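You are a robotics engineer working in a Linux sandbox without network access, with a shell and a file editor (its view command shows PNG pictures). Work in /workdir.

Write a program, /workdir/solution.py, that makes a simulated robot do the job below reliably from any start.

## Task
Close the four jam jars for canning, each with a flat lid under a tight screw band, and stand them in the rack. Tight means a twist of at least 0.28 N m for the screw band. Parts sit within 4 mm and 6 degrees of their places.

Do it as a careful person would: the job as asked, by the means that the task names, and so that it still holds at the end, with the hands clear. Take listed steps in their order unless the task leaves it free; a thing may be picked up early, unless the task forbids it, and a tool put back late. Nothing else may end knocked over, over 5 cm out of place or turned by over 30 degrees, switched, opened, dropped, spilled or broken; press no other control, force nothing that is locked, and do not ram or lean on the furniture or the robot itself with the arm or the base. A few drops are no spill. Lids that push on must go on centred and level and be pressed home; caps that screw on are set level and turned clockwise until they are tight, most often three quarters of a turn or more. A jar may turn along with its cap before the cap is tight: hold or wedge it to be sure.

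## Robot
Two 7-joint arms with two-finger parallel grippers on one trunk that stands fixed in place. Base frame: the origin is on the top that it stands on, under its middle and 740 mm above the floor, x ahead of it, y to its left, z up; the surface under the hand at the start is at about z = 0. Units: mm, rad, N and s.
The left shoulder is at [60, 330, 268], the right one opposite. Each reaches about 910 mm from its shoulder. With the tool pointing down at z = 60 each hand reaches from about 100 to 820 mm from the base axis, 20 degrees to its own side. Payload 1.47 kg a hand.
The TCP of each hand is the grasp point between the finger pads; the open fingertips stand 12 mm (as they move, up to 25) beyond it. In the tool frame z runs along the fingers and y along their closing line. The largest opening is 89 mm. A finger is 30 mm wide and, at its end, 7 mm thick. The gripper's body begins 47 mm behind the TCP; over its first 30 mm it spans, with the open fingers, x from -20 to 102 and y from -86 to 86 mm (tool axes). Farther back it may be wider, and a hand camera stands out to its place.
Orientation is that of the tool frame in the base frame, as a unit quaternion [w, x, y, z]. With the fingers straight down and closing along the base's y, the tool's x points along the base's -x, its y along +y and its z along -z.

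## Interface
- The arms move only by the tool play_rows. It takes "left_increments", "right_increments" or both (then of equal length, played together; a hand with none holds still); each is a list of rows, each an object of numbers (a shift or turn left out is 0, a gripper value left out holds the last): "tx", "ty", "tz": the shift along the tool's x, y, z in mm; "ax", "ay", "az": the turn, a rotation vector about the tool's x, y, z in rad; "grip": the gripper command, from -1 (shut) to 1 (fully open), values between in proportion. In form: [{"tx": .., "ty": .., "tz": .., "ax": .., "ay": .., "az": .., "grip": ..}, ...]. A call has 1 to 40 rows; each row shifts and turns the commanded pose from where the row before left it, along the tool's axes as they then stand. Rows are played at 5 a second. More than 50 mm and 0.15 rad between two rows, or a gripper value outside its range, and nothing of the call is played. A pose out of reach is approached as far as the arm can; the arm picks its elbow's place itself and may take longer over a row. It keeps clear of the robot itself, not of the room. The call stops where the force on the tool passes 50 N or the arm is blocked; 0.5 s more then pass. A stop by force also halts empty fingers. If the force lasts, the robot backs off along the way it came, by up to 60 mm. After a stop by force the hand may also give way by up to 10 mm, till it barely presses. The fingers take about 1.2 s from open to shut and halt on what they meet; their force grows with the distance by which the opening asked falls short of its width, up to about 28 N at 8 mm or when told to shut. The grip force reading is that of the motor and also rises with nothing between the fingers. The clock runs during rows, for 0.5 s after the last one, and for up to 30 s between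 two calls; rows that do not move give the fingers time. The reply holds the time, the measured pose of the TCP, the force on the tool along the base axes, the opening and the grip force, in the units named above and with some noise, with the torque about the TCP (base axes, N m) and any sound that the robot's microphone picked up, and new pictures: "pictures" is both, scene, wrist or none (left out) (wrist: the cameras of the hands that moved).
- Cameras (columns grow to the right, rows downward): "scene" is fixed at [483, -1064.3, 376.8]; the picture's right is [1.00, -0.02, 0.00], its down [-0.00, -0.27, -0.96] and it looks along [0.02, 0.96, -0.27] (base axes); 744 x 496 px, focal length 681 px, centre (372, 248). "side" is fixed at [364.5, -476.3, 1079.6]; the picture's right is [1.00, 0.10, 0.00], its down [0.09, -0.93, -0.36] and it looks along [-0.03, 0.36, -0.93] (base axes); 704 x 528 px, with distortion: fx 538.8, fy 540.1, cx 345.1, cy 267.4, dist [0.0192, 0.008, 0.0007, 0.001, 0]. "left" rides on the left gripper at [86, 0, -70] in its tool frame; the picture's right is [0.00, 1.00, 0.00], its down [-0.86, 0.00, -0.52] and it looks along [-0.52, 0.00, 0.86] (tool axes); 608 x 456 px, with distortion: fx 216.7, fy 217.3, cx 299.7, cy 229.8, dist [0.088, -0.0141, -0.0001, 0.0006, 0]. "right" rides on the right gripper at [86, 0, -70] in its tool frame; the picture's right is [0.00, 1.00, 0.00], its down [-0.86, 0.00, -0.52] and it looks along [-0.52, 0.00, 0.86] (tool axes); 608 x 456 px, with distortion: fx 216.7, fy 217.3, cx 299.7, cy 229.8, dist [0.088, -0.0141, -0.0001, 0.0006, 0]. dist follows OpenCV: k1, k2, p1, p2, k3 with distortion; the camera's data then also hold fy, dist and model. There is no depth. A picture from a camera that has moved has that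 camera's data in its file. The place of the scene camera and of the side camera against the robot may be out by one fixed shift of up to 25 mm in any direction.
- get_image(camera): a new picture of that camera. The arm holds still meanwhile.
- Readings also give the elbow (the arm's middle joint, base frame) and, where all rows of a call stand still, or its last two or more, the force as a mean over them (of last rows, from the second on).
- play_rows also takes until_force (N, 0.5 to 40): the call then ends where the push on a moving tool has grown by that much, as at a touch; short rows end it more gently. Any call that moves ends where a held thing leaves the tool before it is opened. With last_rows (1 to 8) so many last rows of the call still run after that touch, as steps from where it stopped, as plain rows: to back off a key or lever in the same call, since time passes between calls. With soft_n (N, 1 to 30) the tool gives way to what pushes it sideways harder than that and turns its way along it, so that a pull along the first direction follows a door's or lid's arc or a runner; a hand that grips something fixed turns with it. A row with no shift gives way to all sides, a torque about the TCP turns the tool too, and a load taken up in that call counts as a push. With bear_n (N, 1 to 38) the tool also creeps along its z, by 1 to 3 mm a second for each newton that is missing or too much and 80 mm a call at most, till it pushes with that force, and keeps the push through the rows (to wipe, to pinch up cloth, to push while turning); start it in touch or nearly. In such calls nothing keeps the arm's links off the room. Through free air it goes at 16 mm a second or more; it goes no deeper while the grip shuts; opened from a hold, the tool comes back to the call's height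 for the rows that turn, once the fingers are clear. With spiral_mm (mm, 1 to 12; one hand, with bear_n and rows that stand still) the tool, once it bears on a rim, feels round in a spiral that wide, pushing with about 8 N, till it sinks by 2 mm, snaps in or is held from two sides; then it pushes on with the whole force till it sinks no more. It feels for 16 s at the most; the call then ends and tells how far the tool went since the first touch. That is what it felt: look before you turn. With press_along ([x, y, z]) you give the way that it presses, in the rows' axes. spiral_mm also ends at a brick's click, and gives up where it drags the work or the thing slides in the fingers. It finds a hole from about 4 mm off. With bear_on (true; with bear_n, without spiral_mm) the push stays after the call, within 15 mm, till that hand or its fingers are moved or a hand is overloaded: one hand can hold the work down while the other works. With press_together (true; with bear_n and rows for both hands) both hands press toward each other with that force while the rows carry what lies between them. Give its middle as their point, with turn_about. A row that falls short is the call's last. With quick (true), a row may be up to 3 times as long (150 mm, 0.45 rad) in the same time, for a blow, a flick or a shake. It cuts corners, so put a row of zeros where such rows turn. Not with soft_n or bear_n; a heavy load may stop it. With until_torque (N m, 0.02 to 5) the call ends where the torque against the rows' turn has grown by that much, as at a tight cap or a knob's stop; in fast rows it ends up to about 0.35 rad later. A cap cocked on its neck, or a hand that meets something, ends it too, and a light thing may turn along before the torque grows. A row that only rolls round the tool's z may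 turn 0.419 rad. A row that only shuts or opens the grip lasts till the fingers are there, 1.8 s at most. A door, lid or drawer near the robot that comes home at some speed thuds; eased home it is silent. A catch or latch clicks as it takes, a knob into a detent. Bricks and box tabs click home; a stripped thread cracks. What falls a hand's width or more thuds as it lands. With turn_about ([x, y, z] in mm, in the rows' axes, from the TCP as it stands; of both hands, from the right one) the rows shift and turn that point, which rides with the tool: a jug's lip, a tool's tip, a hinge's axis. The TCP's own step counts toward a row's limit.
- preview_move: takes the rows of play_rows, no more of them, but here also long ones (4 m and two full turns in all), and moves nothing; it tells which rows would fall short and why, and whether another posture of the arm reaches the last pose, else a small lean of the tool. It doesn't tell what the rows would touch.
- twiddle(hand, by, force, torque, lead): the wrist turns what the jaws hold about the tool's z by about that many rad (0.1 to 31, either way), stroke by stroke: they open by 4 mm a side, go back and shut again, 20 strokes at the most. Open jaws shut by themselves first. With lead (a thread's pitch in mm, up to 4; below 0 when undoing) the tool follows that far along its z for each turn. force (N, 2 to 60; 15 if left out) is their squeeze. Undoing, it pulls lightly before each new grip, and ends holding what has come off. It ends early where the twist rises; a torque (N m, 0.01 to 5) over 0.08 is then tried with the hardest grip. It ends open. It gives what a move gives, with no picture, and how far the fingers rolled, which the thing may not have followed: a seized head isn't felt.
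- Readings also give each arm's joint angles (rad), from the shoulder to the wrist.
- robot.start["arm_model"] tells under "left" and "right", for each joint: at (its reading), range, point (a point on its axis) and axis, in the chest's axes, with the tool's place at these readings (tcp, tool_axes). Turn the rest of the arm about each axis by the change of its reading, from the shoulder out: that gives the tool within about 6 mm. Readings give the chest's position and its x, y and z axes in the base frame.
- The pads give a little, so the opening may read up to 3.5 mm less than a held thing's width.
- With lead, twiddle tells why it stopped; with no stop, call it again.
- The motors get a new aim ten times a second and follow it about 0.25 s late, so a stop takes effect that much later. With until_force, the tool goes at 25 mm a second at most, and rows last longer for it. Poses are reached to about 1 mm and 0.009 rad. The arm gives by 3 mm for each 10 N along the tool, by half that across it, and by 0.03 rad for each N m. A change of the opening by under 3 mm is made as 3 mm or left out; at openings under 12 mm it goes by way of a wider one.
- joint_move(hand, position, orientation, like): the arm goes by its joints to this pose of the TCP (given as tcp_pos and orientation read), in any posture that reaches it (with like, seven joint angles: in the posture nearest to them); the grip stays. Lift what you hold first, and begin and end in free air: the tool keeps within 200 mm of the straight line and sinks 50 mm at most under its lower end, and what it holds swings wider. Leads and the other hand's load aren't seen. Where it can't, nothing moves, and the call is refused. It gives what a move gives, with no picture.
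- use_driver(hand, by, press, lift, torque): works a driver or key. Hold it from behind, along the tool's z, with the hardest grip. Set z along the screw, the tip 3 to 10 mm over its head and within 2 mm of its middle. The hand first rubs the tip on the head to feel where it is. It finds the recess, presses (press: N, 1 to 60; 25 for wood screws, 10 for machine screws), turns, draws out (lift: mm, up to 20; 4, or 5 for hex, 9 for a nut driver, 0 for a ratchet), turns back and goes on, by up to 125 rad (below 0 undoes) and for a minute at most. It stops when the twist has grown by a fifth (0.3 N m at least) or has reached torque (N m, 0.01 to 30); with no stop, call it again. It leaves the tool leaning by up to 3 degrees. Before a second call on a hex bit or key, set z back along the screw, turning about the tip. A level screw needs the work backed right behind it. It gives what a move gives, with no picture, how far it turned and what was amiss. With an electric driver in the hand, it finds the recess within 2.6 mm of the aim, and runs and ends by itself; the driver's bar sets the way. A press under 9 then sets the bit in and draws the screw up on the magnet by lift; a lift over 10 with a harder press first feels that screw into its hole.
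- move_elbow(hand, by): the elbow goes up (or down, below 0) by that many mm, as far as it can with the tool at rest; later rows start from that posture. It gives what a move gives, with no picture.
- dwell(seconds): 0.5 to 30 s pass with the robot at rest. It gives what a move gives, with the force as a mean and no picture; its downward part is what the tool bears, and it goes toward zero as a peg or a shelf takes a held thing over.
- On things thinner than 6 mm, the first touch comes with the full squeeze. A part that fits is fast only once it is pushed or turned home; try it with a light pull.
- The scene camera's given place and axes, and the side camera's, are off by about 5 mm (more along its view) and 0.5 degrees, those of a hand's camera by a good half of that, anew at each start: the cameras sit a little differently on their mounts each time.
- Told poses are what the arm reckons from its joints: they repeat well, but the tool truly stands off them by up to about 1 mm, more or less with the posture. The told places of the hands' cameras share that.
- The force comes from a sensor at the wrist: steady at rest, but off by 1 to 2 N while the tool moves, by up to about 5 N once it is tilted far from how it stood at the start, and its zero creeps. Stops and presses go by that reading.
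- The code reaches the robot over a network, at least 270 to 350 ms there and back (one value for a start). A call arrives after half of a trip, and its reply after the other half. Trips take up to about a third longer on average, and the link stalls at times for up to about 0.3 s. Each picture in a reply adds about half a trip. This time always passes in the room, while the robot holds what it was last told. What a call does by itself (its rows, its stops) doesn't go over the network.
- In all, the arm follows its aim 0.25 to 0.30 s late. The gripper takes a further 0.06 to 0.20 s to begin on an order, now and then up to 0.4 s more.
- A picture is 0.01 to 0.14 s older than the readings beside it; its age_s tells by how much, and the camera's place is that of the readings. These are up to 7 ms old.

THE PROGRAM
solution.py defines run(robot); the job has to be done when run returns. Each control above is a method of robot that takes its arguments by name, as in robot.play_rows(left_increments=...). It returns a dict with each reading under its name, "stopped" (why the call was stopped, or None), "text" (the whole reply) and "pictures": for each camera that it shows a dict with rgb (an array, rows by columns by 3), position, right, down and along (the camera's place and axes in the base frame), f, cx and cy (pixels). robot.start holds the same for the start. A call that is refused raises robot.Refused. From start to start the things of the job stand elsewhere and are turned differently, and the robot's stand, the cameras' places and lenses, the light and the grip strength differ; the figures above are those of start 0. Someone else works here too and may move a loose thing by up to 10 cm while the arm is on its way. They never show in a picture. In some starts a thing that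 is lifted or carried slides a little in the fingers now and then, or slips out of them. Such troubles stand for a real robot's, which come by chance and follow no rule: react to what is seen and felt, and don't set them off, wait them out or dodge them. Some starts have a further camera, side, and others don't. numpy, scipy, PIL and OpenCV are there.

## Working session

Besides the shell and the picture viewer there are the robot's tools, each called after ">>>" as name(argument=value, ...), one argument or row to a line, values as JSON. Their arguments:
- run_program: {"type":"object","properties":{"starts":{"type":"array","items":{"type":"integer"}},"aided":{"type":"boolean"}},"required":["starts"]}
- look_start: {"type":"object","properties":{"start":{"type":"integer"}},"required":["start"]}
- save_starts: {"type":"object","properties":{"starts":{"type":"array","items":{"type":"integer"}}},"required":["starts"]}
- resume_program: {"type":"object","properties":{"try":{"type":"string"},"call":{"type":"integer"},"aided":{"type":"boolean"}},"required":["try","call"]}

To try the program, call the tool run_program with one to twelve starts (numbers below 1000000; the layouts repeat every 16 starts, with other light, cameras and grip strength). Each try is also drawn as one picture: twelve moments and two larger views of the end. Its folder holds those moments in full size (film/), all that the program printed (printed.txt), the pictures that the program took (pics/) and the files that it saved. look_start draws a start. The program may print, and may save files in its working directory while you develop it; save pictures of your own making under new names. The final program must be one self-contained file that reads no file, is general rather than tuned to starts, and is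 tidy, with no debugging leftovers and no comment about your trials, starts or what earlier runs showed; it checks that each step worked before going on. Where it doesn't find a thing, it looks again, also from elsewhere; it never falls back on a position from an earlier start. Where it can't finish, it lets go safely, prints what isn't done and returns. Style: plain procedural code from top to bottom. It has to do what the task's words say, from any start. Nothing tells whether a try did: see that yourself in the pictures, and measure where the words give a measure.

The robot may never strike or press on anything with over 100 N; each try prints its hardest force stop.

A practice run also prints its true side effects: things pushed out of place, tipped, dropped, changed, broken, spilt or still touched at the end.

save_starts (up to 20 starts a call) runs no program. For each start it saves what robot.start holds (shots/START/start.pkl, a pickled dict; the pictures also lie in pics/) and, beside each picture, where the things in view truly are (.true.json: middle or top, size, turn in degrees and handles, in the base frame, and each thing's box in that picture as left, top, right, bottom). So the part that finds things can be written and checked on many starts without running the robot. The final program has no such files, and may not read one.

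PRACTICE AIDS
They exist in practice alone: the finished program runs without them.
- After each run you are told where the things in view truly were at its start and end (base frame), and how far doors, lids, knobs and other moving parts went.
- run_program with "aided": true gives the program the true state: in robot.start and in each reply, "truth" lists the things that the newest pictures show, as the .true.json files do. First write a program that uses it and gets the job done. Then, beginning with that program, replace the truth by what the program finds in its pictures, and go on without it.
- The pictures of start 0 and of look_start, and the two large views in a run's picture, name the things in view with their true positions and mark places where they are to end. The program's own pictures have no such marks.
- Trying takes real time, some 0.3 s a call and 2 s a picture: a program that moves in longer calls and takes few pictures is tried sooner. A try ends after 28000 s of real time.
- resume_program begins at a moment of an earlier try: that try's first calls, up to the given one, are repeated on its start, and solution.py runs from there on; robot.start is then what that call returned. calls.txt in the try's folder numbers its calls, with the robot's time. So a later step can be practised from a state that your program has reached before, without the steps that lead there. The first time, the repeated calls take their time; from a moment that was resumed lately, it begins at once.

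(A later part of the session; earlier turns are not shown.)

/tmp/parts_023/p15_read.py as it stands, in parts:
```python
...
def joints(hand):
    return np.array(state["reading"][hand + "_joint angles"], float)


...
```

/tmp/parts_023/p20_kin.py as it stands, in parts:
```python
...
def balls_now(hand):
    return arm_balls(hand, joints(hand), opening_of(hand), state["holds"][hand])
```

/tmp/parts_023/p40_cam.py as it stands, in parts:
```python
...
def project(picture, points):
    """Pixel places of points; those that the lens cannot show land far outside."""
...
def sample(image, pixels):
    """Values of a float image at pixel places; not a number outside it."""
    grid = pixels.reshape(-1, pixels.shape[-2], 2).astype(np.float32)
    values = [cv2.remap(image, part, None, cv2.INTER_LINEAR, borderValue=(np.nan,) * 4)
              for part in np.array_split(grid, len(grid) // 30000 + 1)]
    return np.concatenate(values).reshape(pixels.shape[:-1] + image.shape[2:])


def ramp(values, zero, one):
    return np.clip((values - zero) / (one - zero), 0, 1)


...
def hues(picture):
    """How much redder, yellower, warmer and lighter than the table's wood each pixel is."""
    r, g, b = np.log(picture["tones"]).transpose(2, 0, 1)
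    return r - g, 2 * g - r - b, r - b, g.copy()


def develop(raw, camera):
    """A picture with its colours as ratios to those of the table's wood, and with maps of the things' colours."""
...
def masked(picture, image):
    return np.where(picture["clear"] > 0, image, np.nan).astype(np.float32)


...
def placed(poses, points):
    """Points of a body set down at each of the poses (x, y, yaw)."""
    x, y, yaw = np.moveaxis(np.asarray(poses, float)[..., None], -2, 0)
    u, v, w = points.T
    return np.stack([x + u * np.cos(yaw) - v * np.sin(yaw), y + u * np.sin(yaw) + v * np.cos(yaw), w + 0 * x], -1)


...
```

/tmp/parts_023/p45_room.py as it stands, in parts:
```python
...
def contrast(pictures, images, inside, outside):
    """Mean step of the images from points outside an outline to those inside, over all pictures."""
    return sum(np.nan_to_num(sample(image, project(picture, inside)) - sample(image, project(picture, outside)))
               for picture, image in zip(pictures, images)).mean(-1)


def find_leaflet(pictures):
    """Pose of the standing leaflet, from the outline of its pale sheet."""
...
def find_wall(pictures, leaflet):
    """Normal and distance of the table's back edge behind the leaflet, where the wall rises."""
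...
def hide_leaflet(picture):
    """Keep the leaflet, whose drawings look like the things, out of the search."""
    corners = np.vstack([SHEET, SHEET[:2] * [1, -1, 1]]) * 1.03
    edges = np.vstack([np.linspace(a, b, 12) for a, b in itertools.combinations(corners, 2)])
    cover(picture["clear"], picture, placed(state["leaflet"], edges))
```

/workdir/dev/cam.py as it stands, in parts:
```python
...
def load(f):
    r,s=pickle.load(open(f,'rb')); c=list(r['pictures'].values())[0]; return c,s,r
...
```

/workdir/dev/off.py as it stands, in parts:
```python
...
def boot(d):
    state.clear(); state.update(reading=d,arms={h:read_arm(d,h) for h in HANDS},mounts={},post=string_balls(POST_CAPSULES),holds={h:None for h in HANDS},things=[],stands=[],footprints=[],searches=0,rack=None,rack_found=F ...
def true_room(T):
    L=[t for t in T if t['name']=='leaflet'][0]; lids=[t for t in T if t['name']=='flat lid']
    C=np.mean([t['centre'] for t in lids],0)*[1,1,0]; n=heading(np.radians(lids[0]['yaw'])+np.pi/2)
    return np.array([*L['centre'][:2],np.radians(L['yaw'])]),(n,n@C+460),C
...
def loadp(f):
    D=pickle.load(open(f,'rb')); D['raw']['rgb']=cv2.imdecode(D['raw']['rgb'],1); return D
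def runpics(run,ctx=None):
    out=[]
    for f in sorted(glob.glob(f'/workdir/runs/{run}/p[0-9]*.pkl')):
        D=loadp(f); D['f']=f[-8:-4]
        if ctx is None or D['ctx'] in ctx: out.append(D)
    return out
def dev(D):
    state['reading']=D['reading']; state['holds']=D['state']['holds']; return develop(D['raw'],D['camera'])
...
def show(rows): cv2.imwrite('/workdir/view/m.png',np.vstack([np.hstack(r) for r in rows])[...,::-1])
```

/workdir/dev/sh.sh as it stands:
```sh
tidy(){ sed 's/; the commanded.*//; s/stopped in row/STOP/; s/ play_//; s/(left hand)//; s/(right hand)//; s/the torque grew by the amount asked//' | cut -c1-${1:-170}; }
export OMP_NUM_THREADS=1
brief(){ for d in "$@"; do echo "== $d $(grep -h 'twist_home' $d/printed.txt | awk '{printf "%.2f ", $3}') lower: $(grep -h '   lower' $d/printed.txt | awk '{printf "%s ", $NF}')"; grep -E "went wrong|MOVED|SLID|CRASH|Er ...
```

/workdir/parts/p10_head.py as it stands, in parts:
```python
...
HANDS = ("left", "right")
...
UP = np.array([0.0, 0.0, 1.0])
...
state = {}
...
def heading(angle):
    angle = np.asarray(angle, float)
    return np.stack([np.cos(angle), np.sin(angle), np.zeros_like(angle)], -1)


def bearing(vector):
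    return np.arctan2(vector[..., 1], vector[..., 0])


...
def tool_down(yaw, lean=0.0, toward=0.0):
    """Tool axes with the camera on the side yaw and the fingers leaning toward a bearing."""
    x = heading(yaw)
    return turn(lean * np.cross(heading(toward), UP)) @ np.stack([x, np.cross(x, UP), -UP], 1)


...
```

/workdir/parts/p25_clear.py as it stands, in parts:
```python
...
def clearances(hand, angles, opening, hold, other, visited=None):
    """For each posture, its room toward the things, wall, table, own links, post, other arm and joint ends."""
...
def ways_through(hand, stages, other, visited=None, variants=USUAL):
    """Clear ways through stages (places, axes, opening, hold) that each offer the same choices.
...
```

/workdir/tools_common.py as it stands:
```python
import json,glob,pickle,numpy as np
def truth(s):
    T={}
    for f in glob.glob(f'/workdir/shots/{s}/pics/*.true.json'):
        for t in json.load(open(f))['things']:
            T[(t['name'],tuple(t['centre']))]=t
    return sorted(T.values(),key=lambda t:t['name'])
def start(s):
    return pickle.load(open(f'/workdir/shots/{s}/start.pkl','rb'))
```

>>> run_program(
  starts=[1,4,13,14],
  aided=true,
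)

```text
start 1: the program ran to its end; ended at 113 s after 66 calls; force stops 0; side effects: pressed on wall porch east with the arm or base; picture: runs/024_start1/film.png
truly, at the start (base frame, mm): canning rack middle [398.0, 79.0, 27.0], turned -179.0 degrees; strawberry jam jar middle [226.0, -135.0, 38.0], turned 156.0 degrees; flat lid middle [110.0, 48.0, 22.0], turned 0.0 degrees; strawberry jam jar middle [611.0, 171.0, 38.0], turned -77.0 degrees; flat lid middle [690.0, 48.0, 22.0], turned 0.0 degrees; strawberry jam jar middle [354.0, -151.0, 38.0], turned 11.0 degrees; flat lid middle [110.0, -48.0, 22.0], turned 0.0 degrees; strawberry jam jar middle [589.0, -85.0, 38.0], turned 78.0 degrees; flat lid middle [690.0, -48.0, 22.0], turned 0.0 degrees; screw band middle [-2.0, 206.0, 7.0], turned -167.0 degrees; screw band middle [839.0, 33.0, 7.0], turned 169.0 degrees; screw band middle [221.0, -19.0, 7.0], turned 56.0 degrees; screw band middle [800.0, -108.0, 7.0], turned -1.0 degrees; leaflet middle [418.0, 339.0, 133.0], turned 2.0 degrees
truly, at the end (base frame, mm): canning rack middle [398.0, 79.0, 27.0], turned -179.0 degrees; strawberry jam jar middle [226.0, -135.0, 38.0], turned 156.0 degrees; flat lid middle [110.0, 48.0, 22.0], turned 0.0 degrees; strawberry jam jar middle [611.0, 171.0, 38.0], turned -77.0 degrees; flat lid middle [690.0, 48.0, 22.0], turned 0.0 degrees; strawberry jam jar middle [354.0, -151.0, 38.0], turned 11.0 degrees; flat lid middle [110.0, -48.0, 22.0], turned 0.0 degrees; strawberry jam jar middle [589.0, -85.0, 38.0], turned 78.0 degrees; flat lid middle [690.0, -48.0, 22.0], turned 0.0 degrees; screw band middle [-2.0, 206.0, 7.0], turned -167.0 degrees; screw band middle [839.0, 33.0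, 7.0], turned 169.0 degrees; screw band middle [221.0, -19.0, 7.0], turned 56.0 degrees; screw band middle [800.0, -108.0, 7.0], turned -1.0 degrees; leaflet middle [418.0, 339.0, 133.0], turned 2.0 degrees

start 4: the program ran to its end; ended at 1246 s after 672 calls; force stops 0; side effects: none; picture: runs/024_start4/film.png
truly, at the start (base frame, mm): canning rack middle [387.0, 2.0, 27.0], turned 70.0 degrees; strawberry jam jar middle [210.0, 68.0, 38.0], turned 113.0 degrees; flat lid middle [110.0, 48.0, 22.0], turned 0.0 degrees; strawberry jam jar middle [574.0, 42.0, 38.0], turned 17.0 degrees; flat lid middle [690.0, 48.0, 22.0], turned 0.0 degrees; strawberry jam jar middle [94.0, -192.0, 38.0], turned -96.0 degrees; flat lid middle [110.0, -48.0, 22.0], turned 0.0 degrees; strawberry jam jar middle [605.0, -89.0, 38.0], turned -88.0 degrees; flat lid middle [690.0, -48.0, 22.0], turned 0.0 degrees; screw band middle [17.0, -96.0, 7.0], turned -99.0 degrees; screw band middle [763.0, 179.0, 7.0], turned 174.0 degrees; screw band middle [246.0, -204.0, 7.0], turned 133.0 degrees; screw band middle [807.0, -62.0, 7.0], turned -2.0 degrees; leaflet middle [441.0, 308.0, 133.0], turned -13.0 degrees
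truly, at the end (base frame, mm): canning rack middle [387.0, 2.0, 27.0], turned 70.0 degrees; strawberry jam jar middle [537.0, 135.0, 29.0], turned 117.0 degrees; flat lid middle [380.0, -22.0, 71.0], turned 77.0 degrees; strawberry jam jar middle [138.0, -2.0, 34.0], turned -56.0 degrees; flat lid middle [102.0, -12.0, 39.0], turned 98.0 degrees; strawberry jam jar middle [406.0, -47.0, 58.0], turned -59.0 degrees; flat lid middle [570.0, 153.0, 29.0], turned -63.0 degrees; strawberry jam jar middle [570.0, -16.0, 38.0], turned -77.0 degrees; flat lid middle [571.0, -17.0, 76.0], turned 7.0 degrees; screw band middle [102.0, -12.0, 40.0], turned -71.0 degrees; screw band middle [571.0, 153.0, 30.0], turned 116.0 degrees; screw band middle [380.0, -22.0, 72.0], turned 61.0 degrees; screw band middle [570.0, -16.0, 76.0], turned -13.0 degrees; leaflet middle [441.0, 308.0, 133.0], turned -13.0 degrees

start 13: the program ran to its end; ended at 1537 s after 708 calls; force stops 0; side effects: none; picture: runs/024_start13/film.png
truly, at the start (base frame, mm): canning rack middle [392.0, 66.0, 27.0], turned 51.0 degrees; strawberry jam jar middle [500.0, 211.0, 38.0], turned -63.0 degrees; flat lid middle [592.0, 313.0, 22.0], turned -135.0 degrees; strawberry jam jar middle [235.0, -36.0, 38.0], turned -55.0 degrees; flat lid middle [182.0, -98.0, 22.0], turned -135.0 degrees; strawberry jam jar middle [399.0, 324.0, 38.0], turned -69.0 degrees; flat lid middle [525.0, 381.0, 22.0], turned -135.0 degrees; strawberry jam jar middle [141.0, 212.0, 38.0], turned 177.0 degrees; flat lid middle [115.0, -30.0, 22.0], turned -135.0 degrees; screw band middle [682.0, 256.0, 7.0], turned 173.0 degrees; screw band middle [211.0, -237.0, 7.0], turned 87.0 degrees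; screw band middle [582.0, 550.0, 7.0], turned 126.0 degrees; screw band middle [21.0, -124.0, 7.0], turned -134.0 degrees; leaflet middle [582.0, -73.0, 133.0], turned -143.0 degrees
truly, at the end (base frame, mm): canning rack middle [393.0, 67.0, 27.0], turned 51.0 degrees; strawberry jam jar middle [400.0, 4.0, 46.0], turned 98.0 degrees; flat lid middle [400.0, 4.0, 84.0], turned 49.0 degrees; strawberry jam jar middle [457.0, 72.0, 46.0], turned 178.0 degrees; flat lid middle [456.0, 72.0, 84.0], turned 98.0 degrees; strawberry jam jar middle [387.0, 129.0, 46.0], turned -120.0 degrees; flat lid middle [388.0, 129.0, 84.0], turned -169.0 degrees; strawberry jam jar middle [339.0, -128.0, 29.0], turned 179.0 degrees; flat lid middle [338.0, -167.0, 29.0], turned -2.0 degrees; screw band middle [338.0, -166.0, 30.0], turned 178.0 degrees; screw band middle [400.0, 4.0, 83.0], turned -13.0 degrees; screw band middle [387.0, 129.0, 84.0], turned -25.0 degrees; screw band middle [457.0, 72.0, 83.0], turned 30.0 degrees; leaflet middle [586.0, -74.0, 133.0], turned -142.0 degrees

start 14: the program ran to its end; ended at 953 s after 496 calls; force stops 0; side effects: none; picture: runs/024_start14/film.png
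truly, at the start (base frame, mm): canning rack middle [388.0, 76.0, 27.0], turned -135.0 degrees; strawberry jam jar middle [527.0, 231.0, 38.0], turned 78.0 degrees; flat lid middle [593.0, 313.0, 22.0], turned -135.0 degrees; strawberry jam jar middle [146.0, 66.0, 38.0], turned -155.0 degrees; flat lid middle [182.0, -98.0, 22.0], turned -135.0 degrees; strawberry jam jar middle [575.0, 465.0, 38.0], turned -91.0 degrees; flat lid middle [525.0, 380.0, 22.0], turned -135.0 degrees; strawberry jam jar middle [254.0, 218.0, 38.0], turned -118.0 degrees; flat lid middle [115.0, -30.0, 22.0], turned -135.0 degrees; screw band middle [795.0, 344.0, 7.0], turned 95.0 degrees; screw band middle [285.0, -82.0, 7.0], turned 142.0 degrees; screw band middle [316.0, 319.0, 7.0], turned -51.0 degrees; screw band middle [-4.0, -199.0, 7.0], turned -134.0 degrees; leaflet middle [646.0, 18.0, 133.0], turned -130.0 degrees
truly, at the end (base frame, mm): canning rack middle [388.0, 77.0, 27.0], turned -135.0 degrees; strawberry jam jar middle [439.0, 73.0, 58.0], turned 12.0 degrees; flat lid middle [406.0, 65.0, 74.0], turned 113.0 degrees; strawberry jam jar middle [258.0, 20.0, 29.0], turned -155.0 degrees; flat lid middle [373.0, 34.0, 101.0], turned 136.0 degrees; strawberry jam jar middle [418.0, -65.0, 29.0], turned -38.0 degrees; flat lid middle [441.0, -35.0, 29.0], turned 153.0 degrees; strawberry jam jar middle [383.0, 15.0, 70.0], turned 56.0 degrees; flat lid middle [243.0, 55.0, 29.0], turned -156.0 degrees; screw band middle [374.0, 33.0, 102.0], turned 87.0 degrees; screw band middle [407.0, 65.0, 75.0], turned 113.0 degrees; screw band middle [441.0, -36.0, 30.0], turned -38.0 degrees; screw band middle [243.0, 54.0, 30.0], turned 25.0 degrees; leaflet middle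 [647.0, 18.0, 133.0], turned -130.0 degrees
```

```bash
cd /workdir; grep -v "picture" runs/024_start1/printed.txt | cut -c1-210 | head -90
```

```text
MAKE_SAFE (real 0)
  [1] l dwell t=1.2 p=[413.1, 208.2, 265.6] yaw=180 F=[0.01, -0.02, 0.02] Tz=0.0 w=88.8  
LEARN_ROOM (real 1)
  [2] l move_ t=2.9 p=[413.0, 208.1, 265.3] yaw=180 F=[-0.2, -0.2, -0.1] Tz=0.01 w=88.8  {'left hand out of reach, approached as far as the arm can': 'row 1'}
  [3] l play_ x3 t=4.5 p=[412.8, 208.4, 360.1] yaw=180 F=[-0.2, -0.1, -0.1] Tz=0.0 w=88.8  
  [4] r move_ t=5.8 p=[393.4, -551.6, 294.1] yaw=180 F=[0.0, 0.0, 0.0] Tz=0.0 w=88.8  {'right hand out of reach, approached as far as the arm can': 'row 1'}
  [5] r play_ x2 t=7.1 p=[393.2, -551.7, 360.2] yaw=180 F=[-0.1, -0.1, -0.2] Tz=0.0 w=88.8  
  [6] l play_ x3 t=8.6 p=[412.8, 208.0, 359.8] yaw=-141 F=[-0.2, -0.3, -0.1] Tz=0.02 w=88.8  
  [8] l play_ x8 t=11.9 p=[413.0, 208.6, 360.2] yaw=-19 F=[-0.5, 0.0, -0.1] Tz=0.0 w=88.8  
  [10] l play_ x8 t=15.0 p=[412.9, 208.1, 360.1] yaw=106 F=[-0.3, -0.3, 0.0] Tz=0.01 w=88.8  
  [12] r play_ x2 t=17.1 p=[393.5, -551.5, 360.0] yaw=-157 F=[0.0, -0.1, -0.3] Tz=0.0 w=88.8  
  [14] r play_ x8 t=20.1 p=[393.7, -551.5, 359.6] yaw=-37 F=[0.0, -0.2, -0.2] Tz=0.0 w=88.8  
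  [16] r play_ x8 t=23.3 p=[393.2, -552.2, 360.4] yaw=87 F=[-0.2, 0.1, 0.0] Tz=0.01 w=88.8  
   -> learn_room (6, {})
SURVEY 6 (real 33)
  [18] r joint t=29.5 p=[236.3, -478.0, 419.6] yaw=-40 F=[0.2, 0.0, -0.1] Tz=0.01 w=88.8  
  [19] l joint t=32.6 p=[245.9, 140.6, 332.7] yaw=80 F=[-0.4, -0.2, 0.1] Tz=0.02 w=88.8 stopped (left hand): the arm was blocked (forearm on something outside); the commanded pose is now the measure {'the left 
TROUBLE in survey the left arm was stopped on its way
A step went wrong: the left arm was stopped on its way
MAKE_SAFE (real 40)
  [20] l dwell t=33.9 p=[245.9, 140.6, 332.7] yaw=80 F=[-0.41, -0.21, 0.04] Tz=0.02 w=88.8  {'hardest press of base, trunk or arm so far': '65 N', 'stops so far': 1}
SURVEY 0 (real 41)
  [21] l joint t=36.2 p=[239.9, 140.2, 332.5] yaw=80 F=[0.0, -0.2, 0.0] Tz=0.0 w=88.8 stopped (left hand): the arm was blocked (forearm on something outside); the commanded pose is now the measure {'the left fo
TROUBLE in survey the left arm was stopped on its way
A step went wrong: the left arm was stopped on its way
MAKE_SAFE (real 43)
  [22] l dwell t=37.5 p=[240.0, 140.2, 332.5] yaw=80 F=[-0.04, -0.14, 0.06] Tz=0.0 w=88.8  {'hardest press of base, trunk or arm so far': '65 N', 'stops so far': 2}
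SURVEY 0 (real 45)
  [23] l joint t=39.7 p=[236.9, 140.5, 332.7] yaw=79 F=[-0.4, -0.1, 0.1] Tz=0.01 w=88.8 stopped (left hand): the arm was blocked (forearm on something outside); the commanded pose is now the measure {'the left 
TROUBLE in survey the left arm was stopped on its way
A step went wrong: the left arm was stopped on its way
MAKE_SAFE (real 47)
  [24] l dwell t=41.1 p=[236.9, 140.6, 332.7] yaw=79 F=[-0.27, -0.08, 0.18] Tz=0.0 w=88.8  {'hardest press of base, trunk or arm so far': '65 N', 'stops so far': 3}
SURVEY 0 (real 48)
  [25] l joint t=42.5 p=[234.8, 141.1, 331.8] yaw=79 F=[-0.4, 0.0, -0.2] Tz=0.0 w=88.8 stopped (left hand): the arm was blocked (forearm on something outside); the commanded pose is now the measure {'the left f
TROUBLE in survey the left arm was stopped on its way
A step went wrong: the left arm was stopped on its way
MAKE_SAFE (real 50)
  [26] l dwell t=43.9 p=[234.7, 141.1, 331.8] yaw=79 F=[-0.4, 0.06, -0.15] Tz=0.0 w=88.8  {'the left forearm leant on something, up to 11 N': '', 'hardest press of base, trunk or arm so far': '65 N', 'stops so 
SURVEY 0 (real 51)
  [27] l joint t=46.0 p=[235.7, 141.5, 332.1] yaw=79 F=[-0.4, -0.2, -0.1] Tz=-0.01 w=88.8 stopped (left hand): the arm was blocked (forearm on something outside); the commanded pose is now the measure {'the lef
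TROUBLE in survey the left arm was stopped on its way
A step went wrong: the left arm was stopped on its way
MAKE_SAFE (real 53)
  [28] l dwell t=47.4 p=[235.7, 141.6, 332.1] yaw=79 F=[-0.38, -0.15, -0.06] Tz=0.0 w=88.8  {'hardest press of base, trunk or arm so far': '65 N', 'stops so far': 5}
SURVEY 0 (real 55)
  [29] l joint t=49.6 p=[234.4, 142.3, 332.3] yaw=79 F=[-0.4, -0.2, 0.0] Tz=0.0 w=88.8 stopped (left hand): the arm was blocked (forearm on something outside); the commanded pose is now the measure {'the left f
TROUBLE in survey the left arm was stopped on its way
A step went wrong: the left arm was stopped on its way
MAKE_SAFE (real 57)
  [30] l dwell t=50.9 p=[234.3, 142.3, 332.2] yaw=79 F=[-0.41, -0.13, 0.03] Tz=0.0 w=88.8  {'hardest press of base, trunk or arm so far': '65 N', 'stops so far': 6}
SURVEY 0 (real 58)
  [31] l joint t=52.4 p=[233.0, 142.1, 331.9] yaw=79 F=[-0.5, -0.2, 0.1] Tz=0.0 w=88.8 stopped (left hand): the arm was blocked (forearm on something outside); the commanded pose is now the measure {'the left f
TROUBLE in survey the left arm was stopped on its way
A step went wrong: the left arm was stopped on its way
MAKE_SAFE (real 60)
  [32] l dwell t=53.8 p=[233.0, 142.1, 331.9] yaw=79 F=[-0.54, -0.27, 0.1] Tz=0.0 w=88.8  {'the left forearm leant on something, up to 13 N': '', 'hardest press of base, trunk or arm so far': '65 N', 'stops so 
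SURVEY 0 (real 61)
  [33] l joint t=55.8 p=[233.9, 142.7, 332.4] yaw=79 F=[-0.5, 0.1, 0.1] Tz=0.0 w=88.8 stopped (left hand): the arm was blocked (forearm on something outside); the commanded pose is now the measure {'the left fo
TROUBLE in survey the left arm was stopped on its way
A step went wrong: the left arm was stopped on its way
MAKE_SAFE (real 63)
  [34] l dwell t=57.2 p=[233.9, 142.8, 332.3] yaw=79 F=[-0.49, 0.1, 0.07] Tz=0.0 w=88.8  {'hardest press of base, trunk or arm so far': '65 N', 'stops so far': 8}
SURVEY 0 (real 64)
  [35] l joint t=59.5 p=[234.3, 143.2, 332.5] yaw=79 F=[-0.6, 0.0, 0.0] Tz=0.0 w=88.8 stopped (left hand): the arm was blocked (forearm on something outside); the commanded pose is now the measure {'the left fo
TROUBLE in survey the left arm was stopped on its way
A step went wrong: the left arm was stopped on its way
MAKE_SAFE (real 66)
  [36] l dwell t=60.9 p=[234.2, 143.2, 332.4] yaw=79 F=[-0.61, 0.0, -0.1] Tz=-0.01 w=88.8  {'hardest press of base, trunk or arm so far': '65 N', 'stops so far': 9}
SURVEY 0 (real 68)
  [37] l joint t=62.4 p=[232.8, 142.9, 331.5] yaw=79 F=[-0.2, -0.2, 0.0] Tz=0.01 w=88.8 stopped (left hand): the arm was blocked (forearm on something outside); the commanded pose is now the measure {'the left 
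TROUBLE in survey the left arm was stopped on its way
A step went wrong: the left arm was stopped on its way
MAKE_SAFE (real 70)
  [38] l dwell t=63.8 p=[232.8, 142.9, 331.5] yaw=79 F=[-0.35, -0.2, 0.04] Tz=0.01 w=88.8  {'the left forearm leant on something, up to 14 N': '', 'hardest press of base, trunk or arm so far': '65 N', 'stops so
SURVEY 0 (real 71)
  [39] l joint t=65.9 p=[233.4, 143.7, 331.6] yaw=79 F=[-0.3, -0.1, 0.1] Tz=0.0 w=88.8 stopped (left hand): the arm was blocked (forearm on something outside); the commanded pose is now the measure {'the left f
TROUBLE in survey the left arm was stopped on its way
A step went wrong: the left arm was stopped on its way
MAKE_SAFE (real 73)
  [40] l dwell t=67.3 p=[233.3, 143.7, 331.5] yaw=79 F=[-0.23, -0.12, 0.06] Tz=0.0 w=88.8  {'hardest press of base, trunk or arm so far': '65 N', 'stops so far': 11}
SURVEY 0 (real 75)
  [41] l joint t=70.1 p=[235.6, 145.9, 332.4] yaw=80 F=[-0.3, 0.1, 0.1] Tz=0.0 w=88.8 stopped (left hand): the arm was blocked (forearm on something outside); the commanded pose is now the measure {'the left fo
TROUBLE in survey the left arm was stopped on its way
A step went wrong: the left arm was stopped on its way
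MAKE_SAFE (real 78)
  [42] l dwell t=71.6 p=[235.6, 146.0, 332.3] yaw=80 F=[-0.27, 0.0, 0.14] Tz=0.0 w=88.8  {'hardest press of base, trunk or arm so far': '141 N', 'stops so far': 12}
SURVEY 0 (real 79)
  [43] l joint t=73.7 p=[234.4, 145.1, 331.6] yaw=80 F=[-0.4, 0.0, -0.2] Tz=0.01 w=88.8 stopped (left hand): the arm was blocked (forearm on something outside); the commanded pose is now the measure {'the left 
TROUBLE in survey the left arm was stopped on its way
```

```bash
cd /workdir; cat parts/p45_room.py
```

```text
# ---------------------------------------------------------------- the room

def contrast(pictures, images, inside, outside):
    """Mean step of the images from points outside an outline to those inside, over all pictures."""
    return sum(np.nan_to_num(sample(image, project(picture, inside)) - sample(image, project(picture, outside)))
               for picture, image in zip(pictures, images)).mean(-1)


def find_leaflet(pictures):
    """Pose of the standing leaflet, from the outline of its pale sheet."""
    paper = [masked(picture, ramp(red, -0.08, -0.17) * ramp(yellow, 0.2, 0.1) * ramp(warm, -0.9, -0.7)
                    * ramp(cv2.dilate(light, None), -0.35, 0.35))
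             for picture, (red, yellow, warm, light) in zip(pictures, map(hues, pictures))]
    share = np.linspace(0.06, 0.94, 12)[:, None]
    outline = np.vstack([SHEET[k - 1] + share * (SHEET[k] - SHEET[k - 1]) for k in range(4)])
    inward = np.repeat([SHEET[k - 2] - SHEET[k - 1] for k in range(4)], len(share), 0)
    inward /= length(inward)[:, None]

    def score(poses, widths):
        return sum(contrast(pictures, paper, placed(poses, outline + width * inward),
                            placed(poses, (outline - width * inward).clip([-999, -999, 0])))
                   for width in widths) / len(widths)

    poses = np.array(list(itertools.product(range(150, 900, 25), range(-600, 601, 25), np.arange(-3.1, 3.1, 0.13))))
    poses = poses[(heading(poses[:, 2] + np.pi / 2)[:, :2] * (poses[:, :2] - [150, 0])).sum(1) > 100]
    leads = poses[np.argsort(-np.concatenate([score(batch, [25]) for batch in np.array_split(poses, 20)]))[:12]]
    return max((climb(lambda tried: score(tried, [5, 10, 18]), lead, [12, 12, 0.06], 3) for lead in leads),
               key=lambda fit: fit[1])[0]


def find_wall(pictures, leaflet):
    """Normal and distance of the table's back edge behind the leaflet, where the wall rises."""
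    wood = [masked(picture, ramp(red, -0.22, -0.12) * ramp(yellow, 0.25, 0.15))
            for picture, (red, yellow, _, _) in zip(pictures, map(hues, pictures))]
    line = np.linspace(-750, 750, 100)[:, None] * [1, 0, 0]
    poses = np.array([(*(leaflet[:2] + back * heading(leaflet[2] + skew + np.pi / 2)[:2]), leaflet[2] + skew)
                      for back in range(96, 232, 4) for skew in np.arange(-0.33, 0.34, 0.015)])
    scores = sum(contrast(pictures, wood, placed(poses, line - [0, width, 0]), placed(poses, line + [0, width, 0]))
                 for width in (8, 20, 40))
    x, y, yaw = poses[scores.argmax()]
    normal = heading(yaw + np.pi / 2)
    return normal, max(normal @ [x, y, 0] - 10, *(normal @ arm["shoulder"] + 140 for arm in state["arms"].values()))


def hide_leaflet(picture):
    """Keep the leaflet, whose drawings look like the things, out of the search."""
    corners = np.vstack([SHEET, SHEET[:2] * [1, -1, 1]]) * 1.03
    edges = np.vstack([np.linspace(a, b, 12) for a, b in itertools.combinations(corners, 2)])
    cover(picture["clear"], picture, placed(state["leaflet"], edges))
```

```bash
cd /workdir/dev; source sh.sh; grep -o "so far': '[0-9]* N" ../runs/024_start1/printed.txt | sort -u; grep "\[19\]" ../runs/024_start1/printed.txt | cut -c100-600; cat > t_w.py <<'EOF'
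from off import *
run=sys.argv[1]; d=pickle.load(open(f'/workdir/runs/{run}/start.pkl','rb')); boot(d)
first=[develop(raw,c) for c,raw in d['pictures'].items() if c!='side']
Ps=[dev(D) for D in runpics(run,['learn_room'])]
state['leaflet']=find_leaflet(first+Ps)
for P in first+Ps: hide_leaflet(P)
state['wall']=find_wall(first+Ps,state['leaflet']); print(state['leaflet'],state['wall'],true_room(truth(int(run.split('start')[1])%16))[:2])
print({h:state['arms'][h]['shoulder'] for h in HANDS}, joints('left'), d['left_joint angles'], state['reading']['left_elbow'])
hand='left'; place=np.array([230,140,330.])
for roll in (2.2,):
    yaws = bearing(place - state["arms"][hand]["shoulder"]) + roll + np.array([0, 0.4, -0.4])
    axes = np.array([tool_down(yaw) for yaw in yaws])
    for w in ways_through(hand, [(np.tile(place, (3, 1)), axes, 89, None)], balls_now('right')): print(np.degrees(yaws[w['choice']]).round(),w['postures'],w['cost'].round(),clearances(hand,w['postures'],89,None,balls_now('right')).round())
a=[cv2.resize(P['rgb'],(456,342)) for P in (first+Ps)]; show([a[:3],a[3:6]])
EOF
python t_w.py 024_start1
```

```text
so far': '141 N
so far': '65 N
ft hand): the arm was blocked (forearm on something outside); the commanded pose is now the measure {'the left forearm leant on something, up to 81 N': '', 'hardest press of base, trunk or arm so far': '65 N', 'stops so far': 1, 'stopped (left hand)': 'the arm was blocked (forearm on something outside); the commanded pose is now the measured one', 'QERR': [-0.17, 0.01, 0.1, -0.03, 0.05, -0.0, -0.06]}
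[416.   340.     0.03] (array([0.07, 1.  , 0.  ]), np.float64(530.2635645785297)) (array([418.  , 339.  ,   0.03]), (array([0., 1., 0.]), np.float64(460.0)))
{'left': array([ 60. , 329.9, 267.9]), 'right': array([  60. , -330.1,  267.9])} [-0.35 -0.42  0.53  2.01  0.21  1.5   1.97] [0.897, -0.398, -0.49, 2.276, -0.195, 1.227, -2.635] [-5.0, 278.0, 553.9]
55.0 [[ 0.53 -0.79  0.2   2.38  0.14  1.54  1.62]] 13.0 [[ 75.  20. 216. 124. 195. 296. 110.]]
78.0 [[ 0.53 -0.79  0.2   2.38  0.14  1.54  2.02]] 13.0 [[ 75.  20. 216. 128. 195. 296. 110.]]
101.0 [[ 0.53 -0.79  0.2   2.38  0.14  1.54  2.42]] 13.0 [[ 75.  20. 216. 136. 195. 300.  89.]]
```

View /workdir/runs/024_start1/film.png

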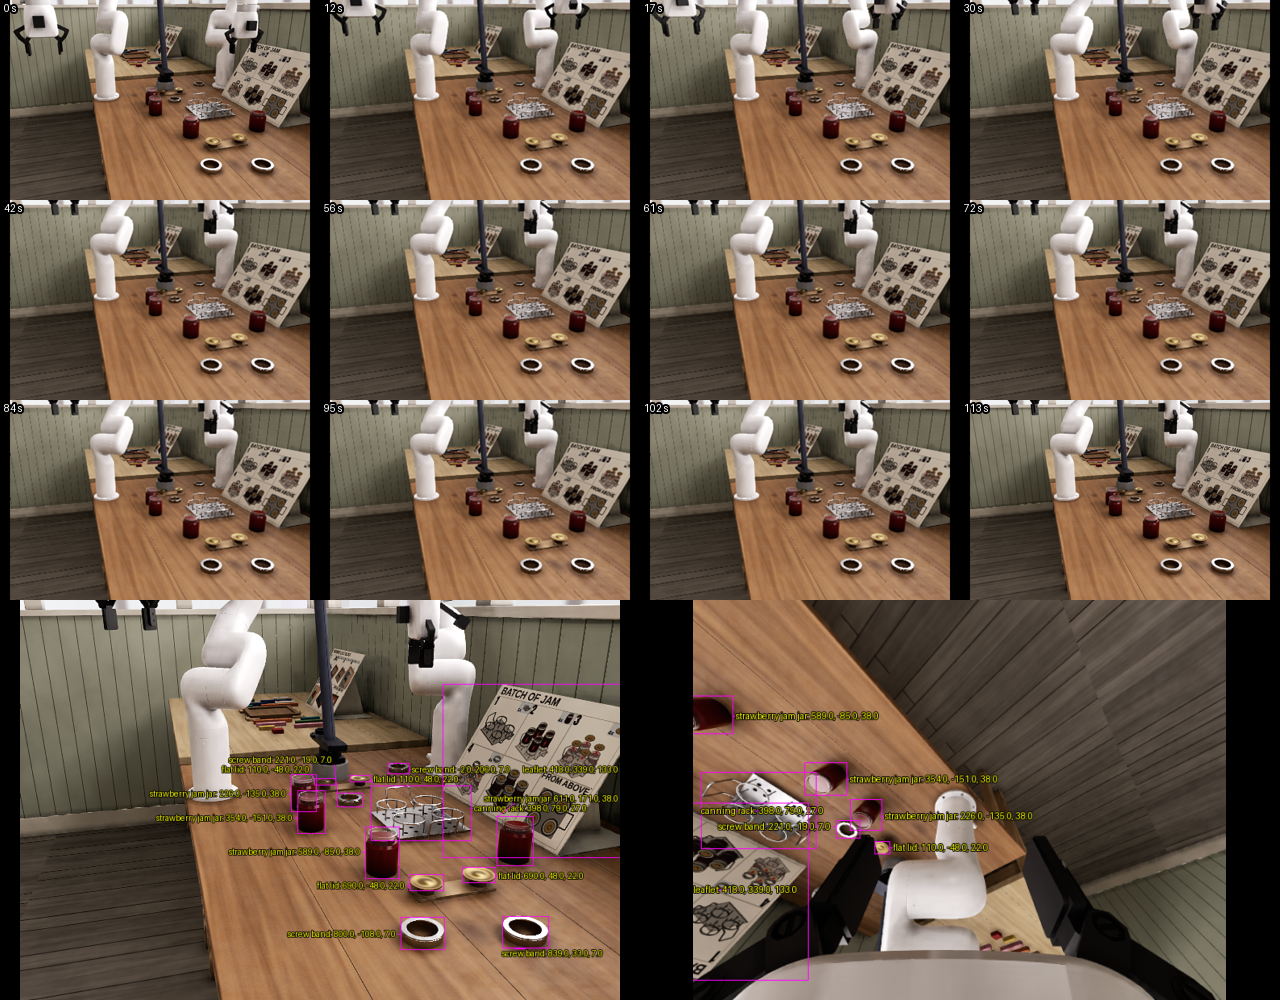

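```bash
cd /workdir/dev; source sh.sh; cat > t_w2.py <<'EOF'
from off import *
for d in sorted(glob.glob('/workdir/runs/0[12]*')):
    fs=sorted(glob.glob(d+'/p0[0-9][0-9].pkl'))
    if len(fs)<7 or not os.path.exists(d+'/start.pkl'): continue
    try: W=pickle.load(open(fs[6],'rb'))['state']['wall']
    except Exception: continue
    if W is None: continue
    s=int(d.split('start')[1]); L,(n,o),C=true_room(truth(s%16)); t=np.cross(n,UP)
    e=[round(float(W[1]-W[0]@(C+460*n+a*t))) for a in (-400,0,400)]
    print(f'{s}({s%16})',e,end='; ')
EOF
python t_w2.py; cat > t_w3.py <<'EOF'
from off import *
def room(run):
    d=pickle.load(open(f'/workdir/runs/{run}/start.pkl','rb')); boot(d)
    first=[develop(raw,c) for c,raw in d['pictures'].items() if c!='side']
    Ds=[loadp(f) for f in sorted(glob.glob(f'/workdir/runs/{run}/p00[1-6].pkl'))]
    Ps=first+[dev(D) for D in Ds if D['ctx']=='learn_room']
    L,W,C=true_room(truth(int(run.split('start')[1])%16)); state['leaflet']=L
    for P in Ps: hide_leaflet(P)
    return Ps,L,W,C
if __name__=='__main__':
    Ps,L,(n,o),C=room(sys.argv[1]); t=np.cross(n,UP); rows=[]
    g=C+460*n+np.arange(-800,800,3)[None,:,None]*t+np.arange(150,-150,-3)[:,None,None]*n
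    for P in Ps:
        red,yellow,warm,light=hues(P)
        a=np.nan_to_num(sample(P['rgb'].astype(np.float32),project(P,g))); w=sample(masked(P,ramp(red, -0.22, -0.12) * ramp(yellow, 0.25, 0.15)),project(P,g))
        b=np.dstack([np.nan_to_num(w)*255]*2+[np.where(np.isnan(w),160,w*255)]); a[50,::4]=(0,255,0); b[50,::4]=(255,0,0)
        rows.append([a.astype(np.uint8),b.astype(np.uint8)])
    show(rows)
EOF
python t_w3.py 024_start1
```

```text
32(0) [2, 8, 14]; 33(1) [17, 11, 5]; 34(2) [15, 15, 16]; 35(3) [-10, -4, 2]; 36(4) [9, 13, 17]; 37(5) [11, 9, 7]; 38(6) [8, 12, 17]; 39(7) [4, 6, 8]; 49(1) [9, 15, 21]; 51(3) [6, 16, 26]; 54(6) [9, 14, 18]; 55(7) [14, 14, 14]; 56(8) [12, 13, 13]; 57(9) [8, 6, 5]; 58(10) [14, 12, 11]; 59(11) [-17, -6, 4]; 60(12) [-4, -8, -11]; 61(13) [5, 11, 18]; 62(14) [10, 13, 15]; 63(15) [13, 16, 19]; 64(0) [16, 16, 16]; 66(2) [14, 15, 15]; 67(3) [-5, 3, 12]; 68(4) [10, 10, 10]; 69(5) [3, 5, 7]; 70(6) [8, 6, 5]; 75(11) [14, 16, 18]; 77(13) [7, 6, 4]; 81(1) [7, 27, 47]; 83(3) [-5, -3, -1]; 87(7) [11, 13, 16]; 88(8) [4, 10, 16]; 89(9) [-6, 1, 7]; 90(10) [6, 4, 3]; 92(12) [17, 10, 2]; 94(14) [12, 11, 9]; 0(0) [8, 8, 8]; 2(2) [4, 3, 1]; 3(3) [3, 5, 7]; 6(6) [5, 7, 10]; 100(4) [24, -2, -28]; 101(5) [4, 0, -3]; 102(6) [6, 5, 3]; 107(11) [0, 2, 4]; 109(13) [7, 11, 16]; 111(15) [13, 16, 19]; 96(0) [10, 10, 10]; 99(3) [-2, 4, 10]; 15(15) [13, 11, 10]; 4(4) [16, 16, 16]; 6(6) [9, 7, 6]; 112(0) [10, 12, 14]; 113(1) [10, 10, 10]; 114(2) [2, 2, 3]; 119(7) [6, 6, 6]; 120(8) [8, 9, 9]; 121(9) [16, 10, 5]; 122(10) [18, 10, 3]; 126(14) [2, 7, 11]; 131(3) [-3, 1, 5]; 132(4) [10, 10, 10]; 133(5) [2, 6, 10]; 134(6) [7, 10, 12]; 135(7) [12, 12, 12]; 138(10) [8, 10, 13]; 139(11) [6, 6, 7]; 140(12) [20, 14, 9]; 13(13) [-2, 5, 11]; 14(14) [10, 8, 7]; 4(4) [17, 13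, 9]; 
```

View /workdir/view/m.png

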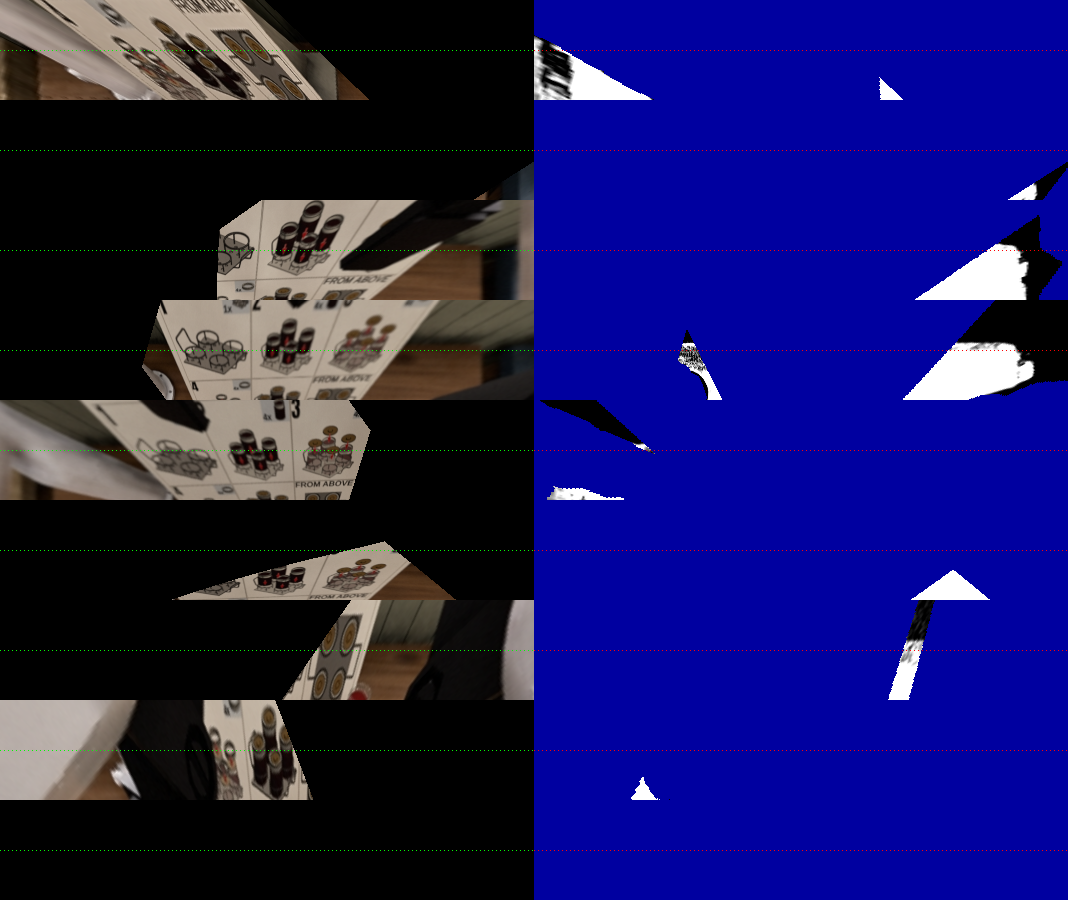

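```bash
cd /workdir/dev; source sh.sh; cat > t_w4.py <<'EOF'
from t_w3 import *
def scores_of(pictures,leaflet):
    wood = [masked(picture, ramp(red, -0.22, -0.12) * ramp(yellow, 0.25, 0.15)) for picture, (red, yellow, _, _) in zip(pictures, map(hues, pictures))]
    line = np.linspace(-750, 750, 100)[:, None] * [1, 0, 0]
    poses = np.array([(*(leaflet[:2] + back * heading(leaflet[2] + skew + np.pi / 2)[:2]), leaflet[2] + skew) for back in range(96, 232, 4) for skew in np.arange(-0.33, 0.34, 0.015)])
    return poses,sum(contrast(pictures, wood, placed(poses, line - [0, width, 0]), placed(poses, line + [0, width, 0])) for width in (8, 20, 40))
out={}
for run in sys.argv[2:]:
    Ps,L,(n,o),C=room(run); poses,a=scores_of(Ps,L); sh=[state['arms'][h]['shoulder'] for h in HANDS]; bs=[]
    for f in sorted(glob.glob(f'/workdir/runs/{run}/p0[0-2][0-9].pkl')):
        D=loadp(f)
        if D['ctx'] in('survey','calibrate'):
            P=dev(D); hide_leaflet(P); bs.append(scores_of([P],L)[1])
    out[run]=(poses,a,bs,n,C,sh)
pickle.dump(out,open(sys.argv[1],'wb'))
EOF
(timeout 560 python t_w4.py /tmp/w1.pkl 024_start1 014_start81 020_start100 011_start49 022_start113 023_start132 013_start68 011_start59 011_start60 011_start51 014_start92 024_start4 &) ; timeout 560 python t_w4.py /tmp/w2.pkl 022_start112 022_start114 022_start119 022_start120 022_start121 022_start122 022_start126 023_start133 023_start134 023_start139 023_start140 020_start111; sleep 20; cat > t_w5.py <<'EOF'
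from off import *
for f in ('/tmp/w1.pkl','/tmp/w2.pkl'):
  for run,(poses,a,bs,n,C,sh) in pickle.load(open(f,'rb')).items():
    t=np.cross(n,UP); pts=np.array([C+460*n+k*t for k in (-400,0,400)]); s=f'{run[9:]:4}'
    for sc in (a,a+sum(bs)):
        for th in (0.9,0.8):
            p=poses[sc>th*sc.max()]; p=p[[p[:,2].argmin(),p[:,2].argmax()]]; N=heading(p[:,2]+np.pi/2); d=(N[:,:2]*p[:,:2]).sum(1)-10
            s+=f' {str((d-pts@N.T).min(1).round().astype(int).tolist()):16}'
        s+=' |'
    print(s,len(bs))
EOF
python t_w5.py
```

```text
1    [17, 13, 9]      [-64, -32, 0]    | [17, 13, 9]      [-64, -32, 0]    | 0
81   [-68, -36, -4]   [-74, -36, -9]   | [-74, -36, 2]    [-74, -36, 2]    | 8
100  [-80, -45, -28]  [-80, -45, -33]  | [-8, -21, -33]   [-80, -45, -29]  | 8
49   [-36, -16, 4]    [-64, -32, 0]    | [-36, -16, 4]    [-64, -32, 0]    | 8
113  [7, 9, 9]        [1, -6, -22]     | [3, 5, 7]        [-7, -2, -18]    | 8
132  [-77, -60, -48]  [-100, -65, -49] | [-33, -34, -44]  [-79, -56, -49]  | 8
68   [-16, -11, -9]   [-41, -24, -6]   | [-12, -7, -8]    [-41, -24, -6]   | 8
59   [-65, -30, 5]    [-73, -32, 8]    | [-8, -3, -1]     [-22, -5, -8]    | 11
60   [-6, -14, -23]   [-10, -31, -52]  | [-8, -6, -9]     [-14, -10, -13]  | 11
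51   [-11, 4, 19]     [-28, -7, 14]    | [-2, 7, 13]      [-7, 6, 9]       | 11
92   [9, 2, -7]       [12, -2, -17]    | [12, 6, -3]      [12, -2, -17]    | 14
4    [11, 10, 9]      [-4, 1, 0]       | [11, 10, 8]      [4, 7, 0]        | 12
112  [2, 6, 3]        [2, -1, -10]     | [2, 6, 3]        [2, -1, -10]     | 14
114  [-4, -5, -11]    [-9, -9, -15]    | [-4, 0, 0]       [-9, -5, -11]    | 11
119  [-3, 1, -6]      [-2, -9, -22]    | [-3, -3, -10]    [-2, -9, -22]    | 11
120  [5, 5, 2]        [10, -18, -51]   | [9, 3, -6]       [10, -6, -26]    | 11
121  [5, 6, -4]       [-18, -4, -7]    | [5, 6, 2]        [-13, -5, -8]    | 11
122  [8, 7, 0]        [12, -1, -14]    | [8, 7, 0]        [2, 7, -2]       | 11
126  [0, 5, 7]        [-24, -7, 0]     | [-4, 1, 6]       [-24, -7, 4]     | 11
133  [-27, -10, 3]    [-35, -18, -1]   | [-1, 4, 3]       [-9, -4, -4]     | 11
134  [1, -1, -3]      [-2, -9, -17]    | [0, -1, -3]      [-6, -1, -9]     | 14
139  [-13, -2, 7]     [-30, -13, 1]    | [0, 5, 7]        [-17, -6, -1]    | 11
140  [15, 6, -3]      [8, -19, -46]    | [4, 6, 3]        [6, 2, -7]       | 11
111  [7, 0, -7]       [4, -27, -58]    | [9, 16, 21]      [17, 4, -9]      | 14
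```

```bash
cd /workdir/dev; source sh.sh; cat > t_w4.py <<'EOF'
from t_w3 import *
def scores_of(pictures,leaflet):
    wood = [masked(picture, ramp(red, -0.22, -0.12) * ramp(yellow, 0.25, 0.15)) for picture, (red, yellow, _, _) in zip(pictures, map(hues, pictures))]
    g=np.stack(np.meshgrid(np.arange(-750,751,4.),np.arange(-250,550,4.),[0.]),-1)[:,:,0]
    G=placed(leaflet,g.reshape(-1,3)).reshape(g.shape)
    return np.array([sample(w,project(P,G)) for P,w in zip(pictures,wood)],np.float16)
runs=sorted(os.path.basename(d) for d in glob.glob('/workdir/runs/0[12]*') if os.path.exists(d+'/p006.pkl') and os.path.exists(d+'/start.pkl') and d[14:17] not in ('012','016','017','018','019'))
for run in runs[int(sys.argv[1])::2]:
    Ps,L,(n,o),C=room(run); f=f'/workdir/runs/{run}/p007.pkl'
    L=pickle.load(open(f,'rb'))['state']['leaflet'] if os.path.exists(f) else np.array([416,340,.035])
    pickle.dump((scores_of(Ps,L),L,n,C,[state['arms'][h]['shoulder'] for h in HANDS]),open(f'/tmp/wall_{run}.pkl','wb'))
EOF
(timeout 560 python t_w4.py 0 &) ; timeout 560 python t_w4.py 1; sleep 8; cat > t_w5.py <<'EOF'
from off import *
xs=np.arange(-750,751,4.); ys=np.arange(-250,550,4.); res={}
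B,S=[a.ravel() for a in np.meshgrid(np.arange(96,232,4),np.arange(-.33,.34,.015))]
rows=((B[:,None]/np.cos(S[:,None])+np.tan(S[:,None])*xs+250)/4).round().astype(int); cols=np.arange(len(xs))
for f in sorted(glob.glob('/tmp/wall_*.pkl')):
    W,L,n,C,sh=pickle.load(open(f,'rb')); W=W.astype(np.float32); t=np.cross(n,UP); pts=np.array([C+480*n+k*t for k in (-400,0,400)])
    con=sum(np.nansum(np.roll(W,w,1)-np.roll(W,-w,1),0) for w in (2,5,10))
    seen=np.isfinite(W).sum(0); M=np.where(seen>0,np.nansum(W,0)/np.maximum(seen,1),np.nan)
    conM=sum(np.nan_to_num(np.roll(M,w,0)-np.roll(M,-w,0)) for w in (2,5,10))
    for name,m in (('con',con),('mean',conM)):
        sc=m[rows,cols].sum(1)
        for th in (0.9999,0.93,0.87):
            k=np.where(sc>th*sc.max())[0]; k=k[[S[k].argmin(),S[k].argmax(),sc[k].argmax()]]; N=heading(L[2]+S[k]+np.pi/2); d=np.maximum(N[:,:2]@L[:2]+B[k]-10,(np.array(sh)@N.T).max(0)+140)
            res.setdefault((name,th),[]).append((d-pts@N.T).min(1))
    if '024_start1.' in f: print({k:v[-1].round().tolist() for k,v in res.items()})
for k,v in res.items(): v=np.array(v); print(k,len(v),'worst far',np.sort(v.max(1))[-6:].round(),'worst near',np.sort(v.min(1))[:6].round(),'median',np.median(v).round())
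EOF
python t_w5.py
```

```text
{('con', 0.9999): [-2.0, -6.0, -10.0], ('con', 0.93): [-14.0, -6.0, -10.0], ('con', 0.87): [-14.0, -6.0, -10.0], ('mean', 0.9999): [-2.0, -6.0, -10.0], ('mean', 0.93): [-14.0, -6.0, -10.0], ('mean', 0.87): [-14.0, -6.0, -10.0]}
('con', 0.9999) 71 worst far [-1. -1. -0.  2.  4. 38.] worst near [-54. -48. -37. -34. -26. -26.] median -10.0
('con', 0.93) 71 worst far [-6. -4. -4. -3. -1.  5.] worst near [-58. -54. -53. -48. -46. -45.] median -16.0
('con', 0.87) 71 worst far [-9. -6. -6. -4. -4. -3.] worst near [-93. -81. -70. -68. -66. -65.] median -20.0
('mean', 0.9999) 71 worst far [-2. -1. -1.  1.  2. 16.] worst near [-42. -26. -26. -25. -25. -24.] median -10.0
('mean', 0.93) 71 worst far [-6. -6. -6. -4. -2.  5.] worst near [-56. -48. -39. -36. -34. -34.] median -16.0
('mean', 0.87) 71 worst far [-10.  -9.  -9.  -9.  -6.  -6.] worst near [-66. -54. -49. -49. -49. -45.] median -20.0
```

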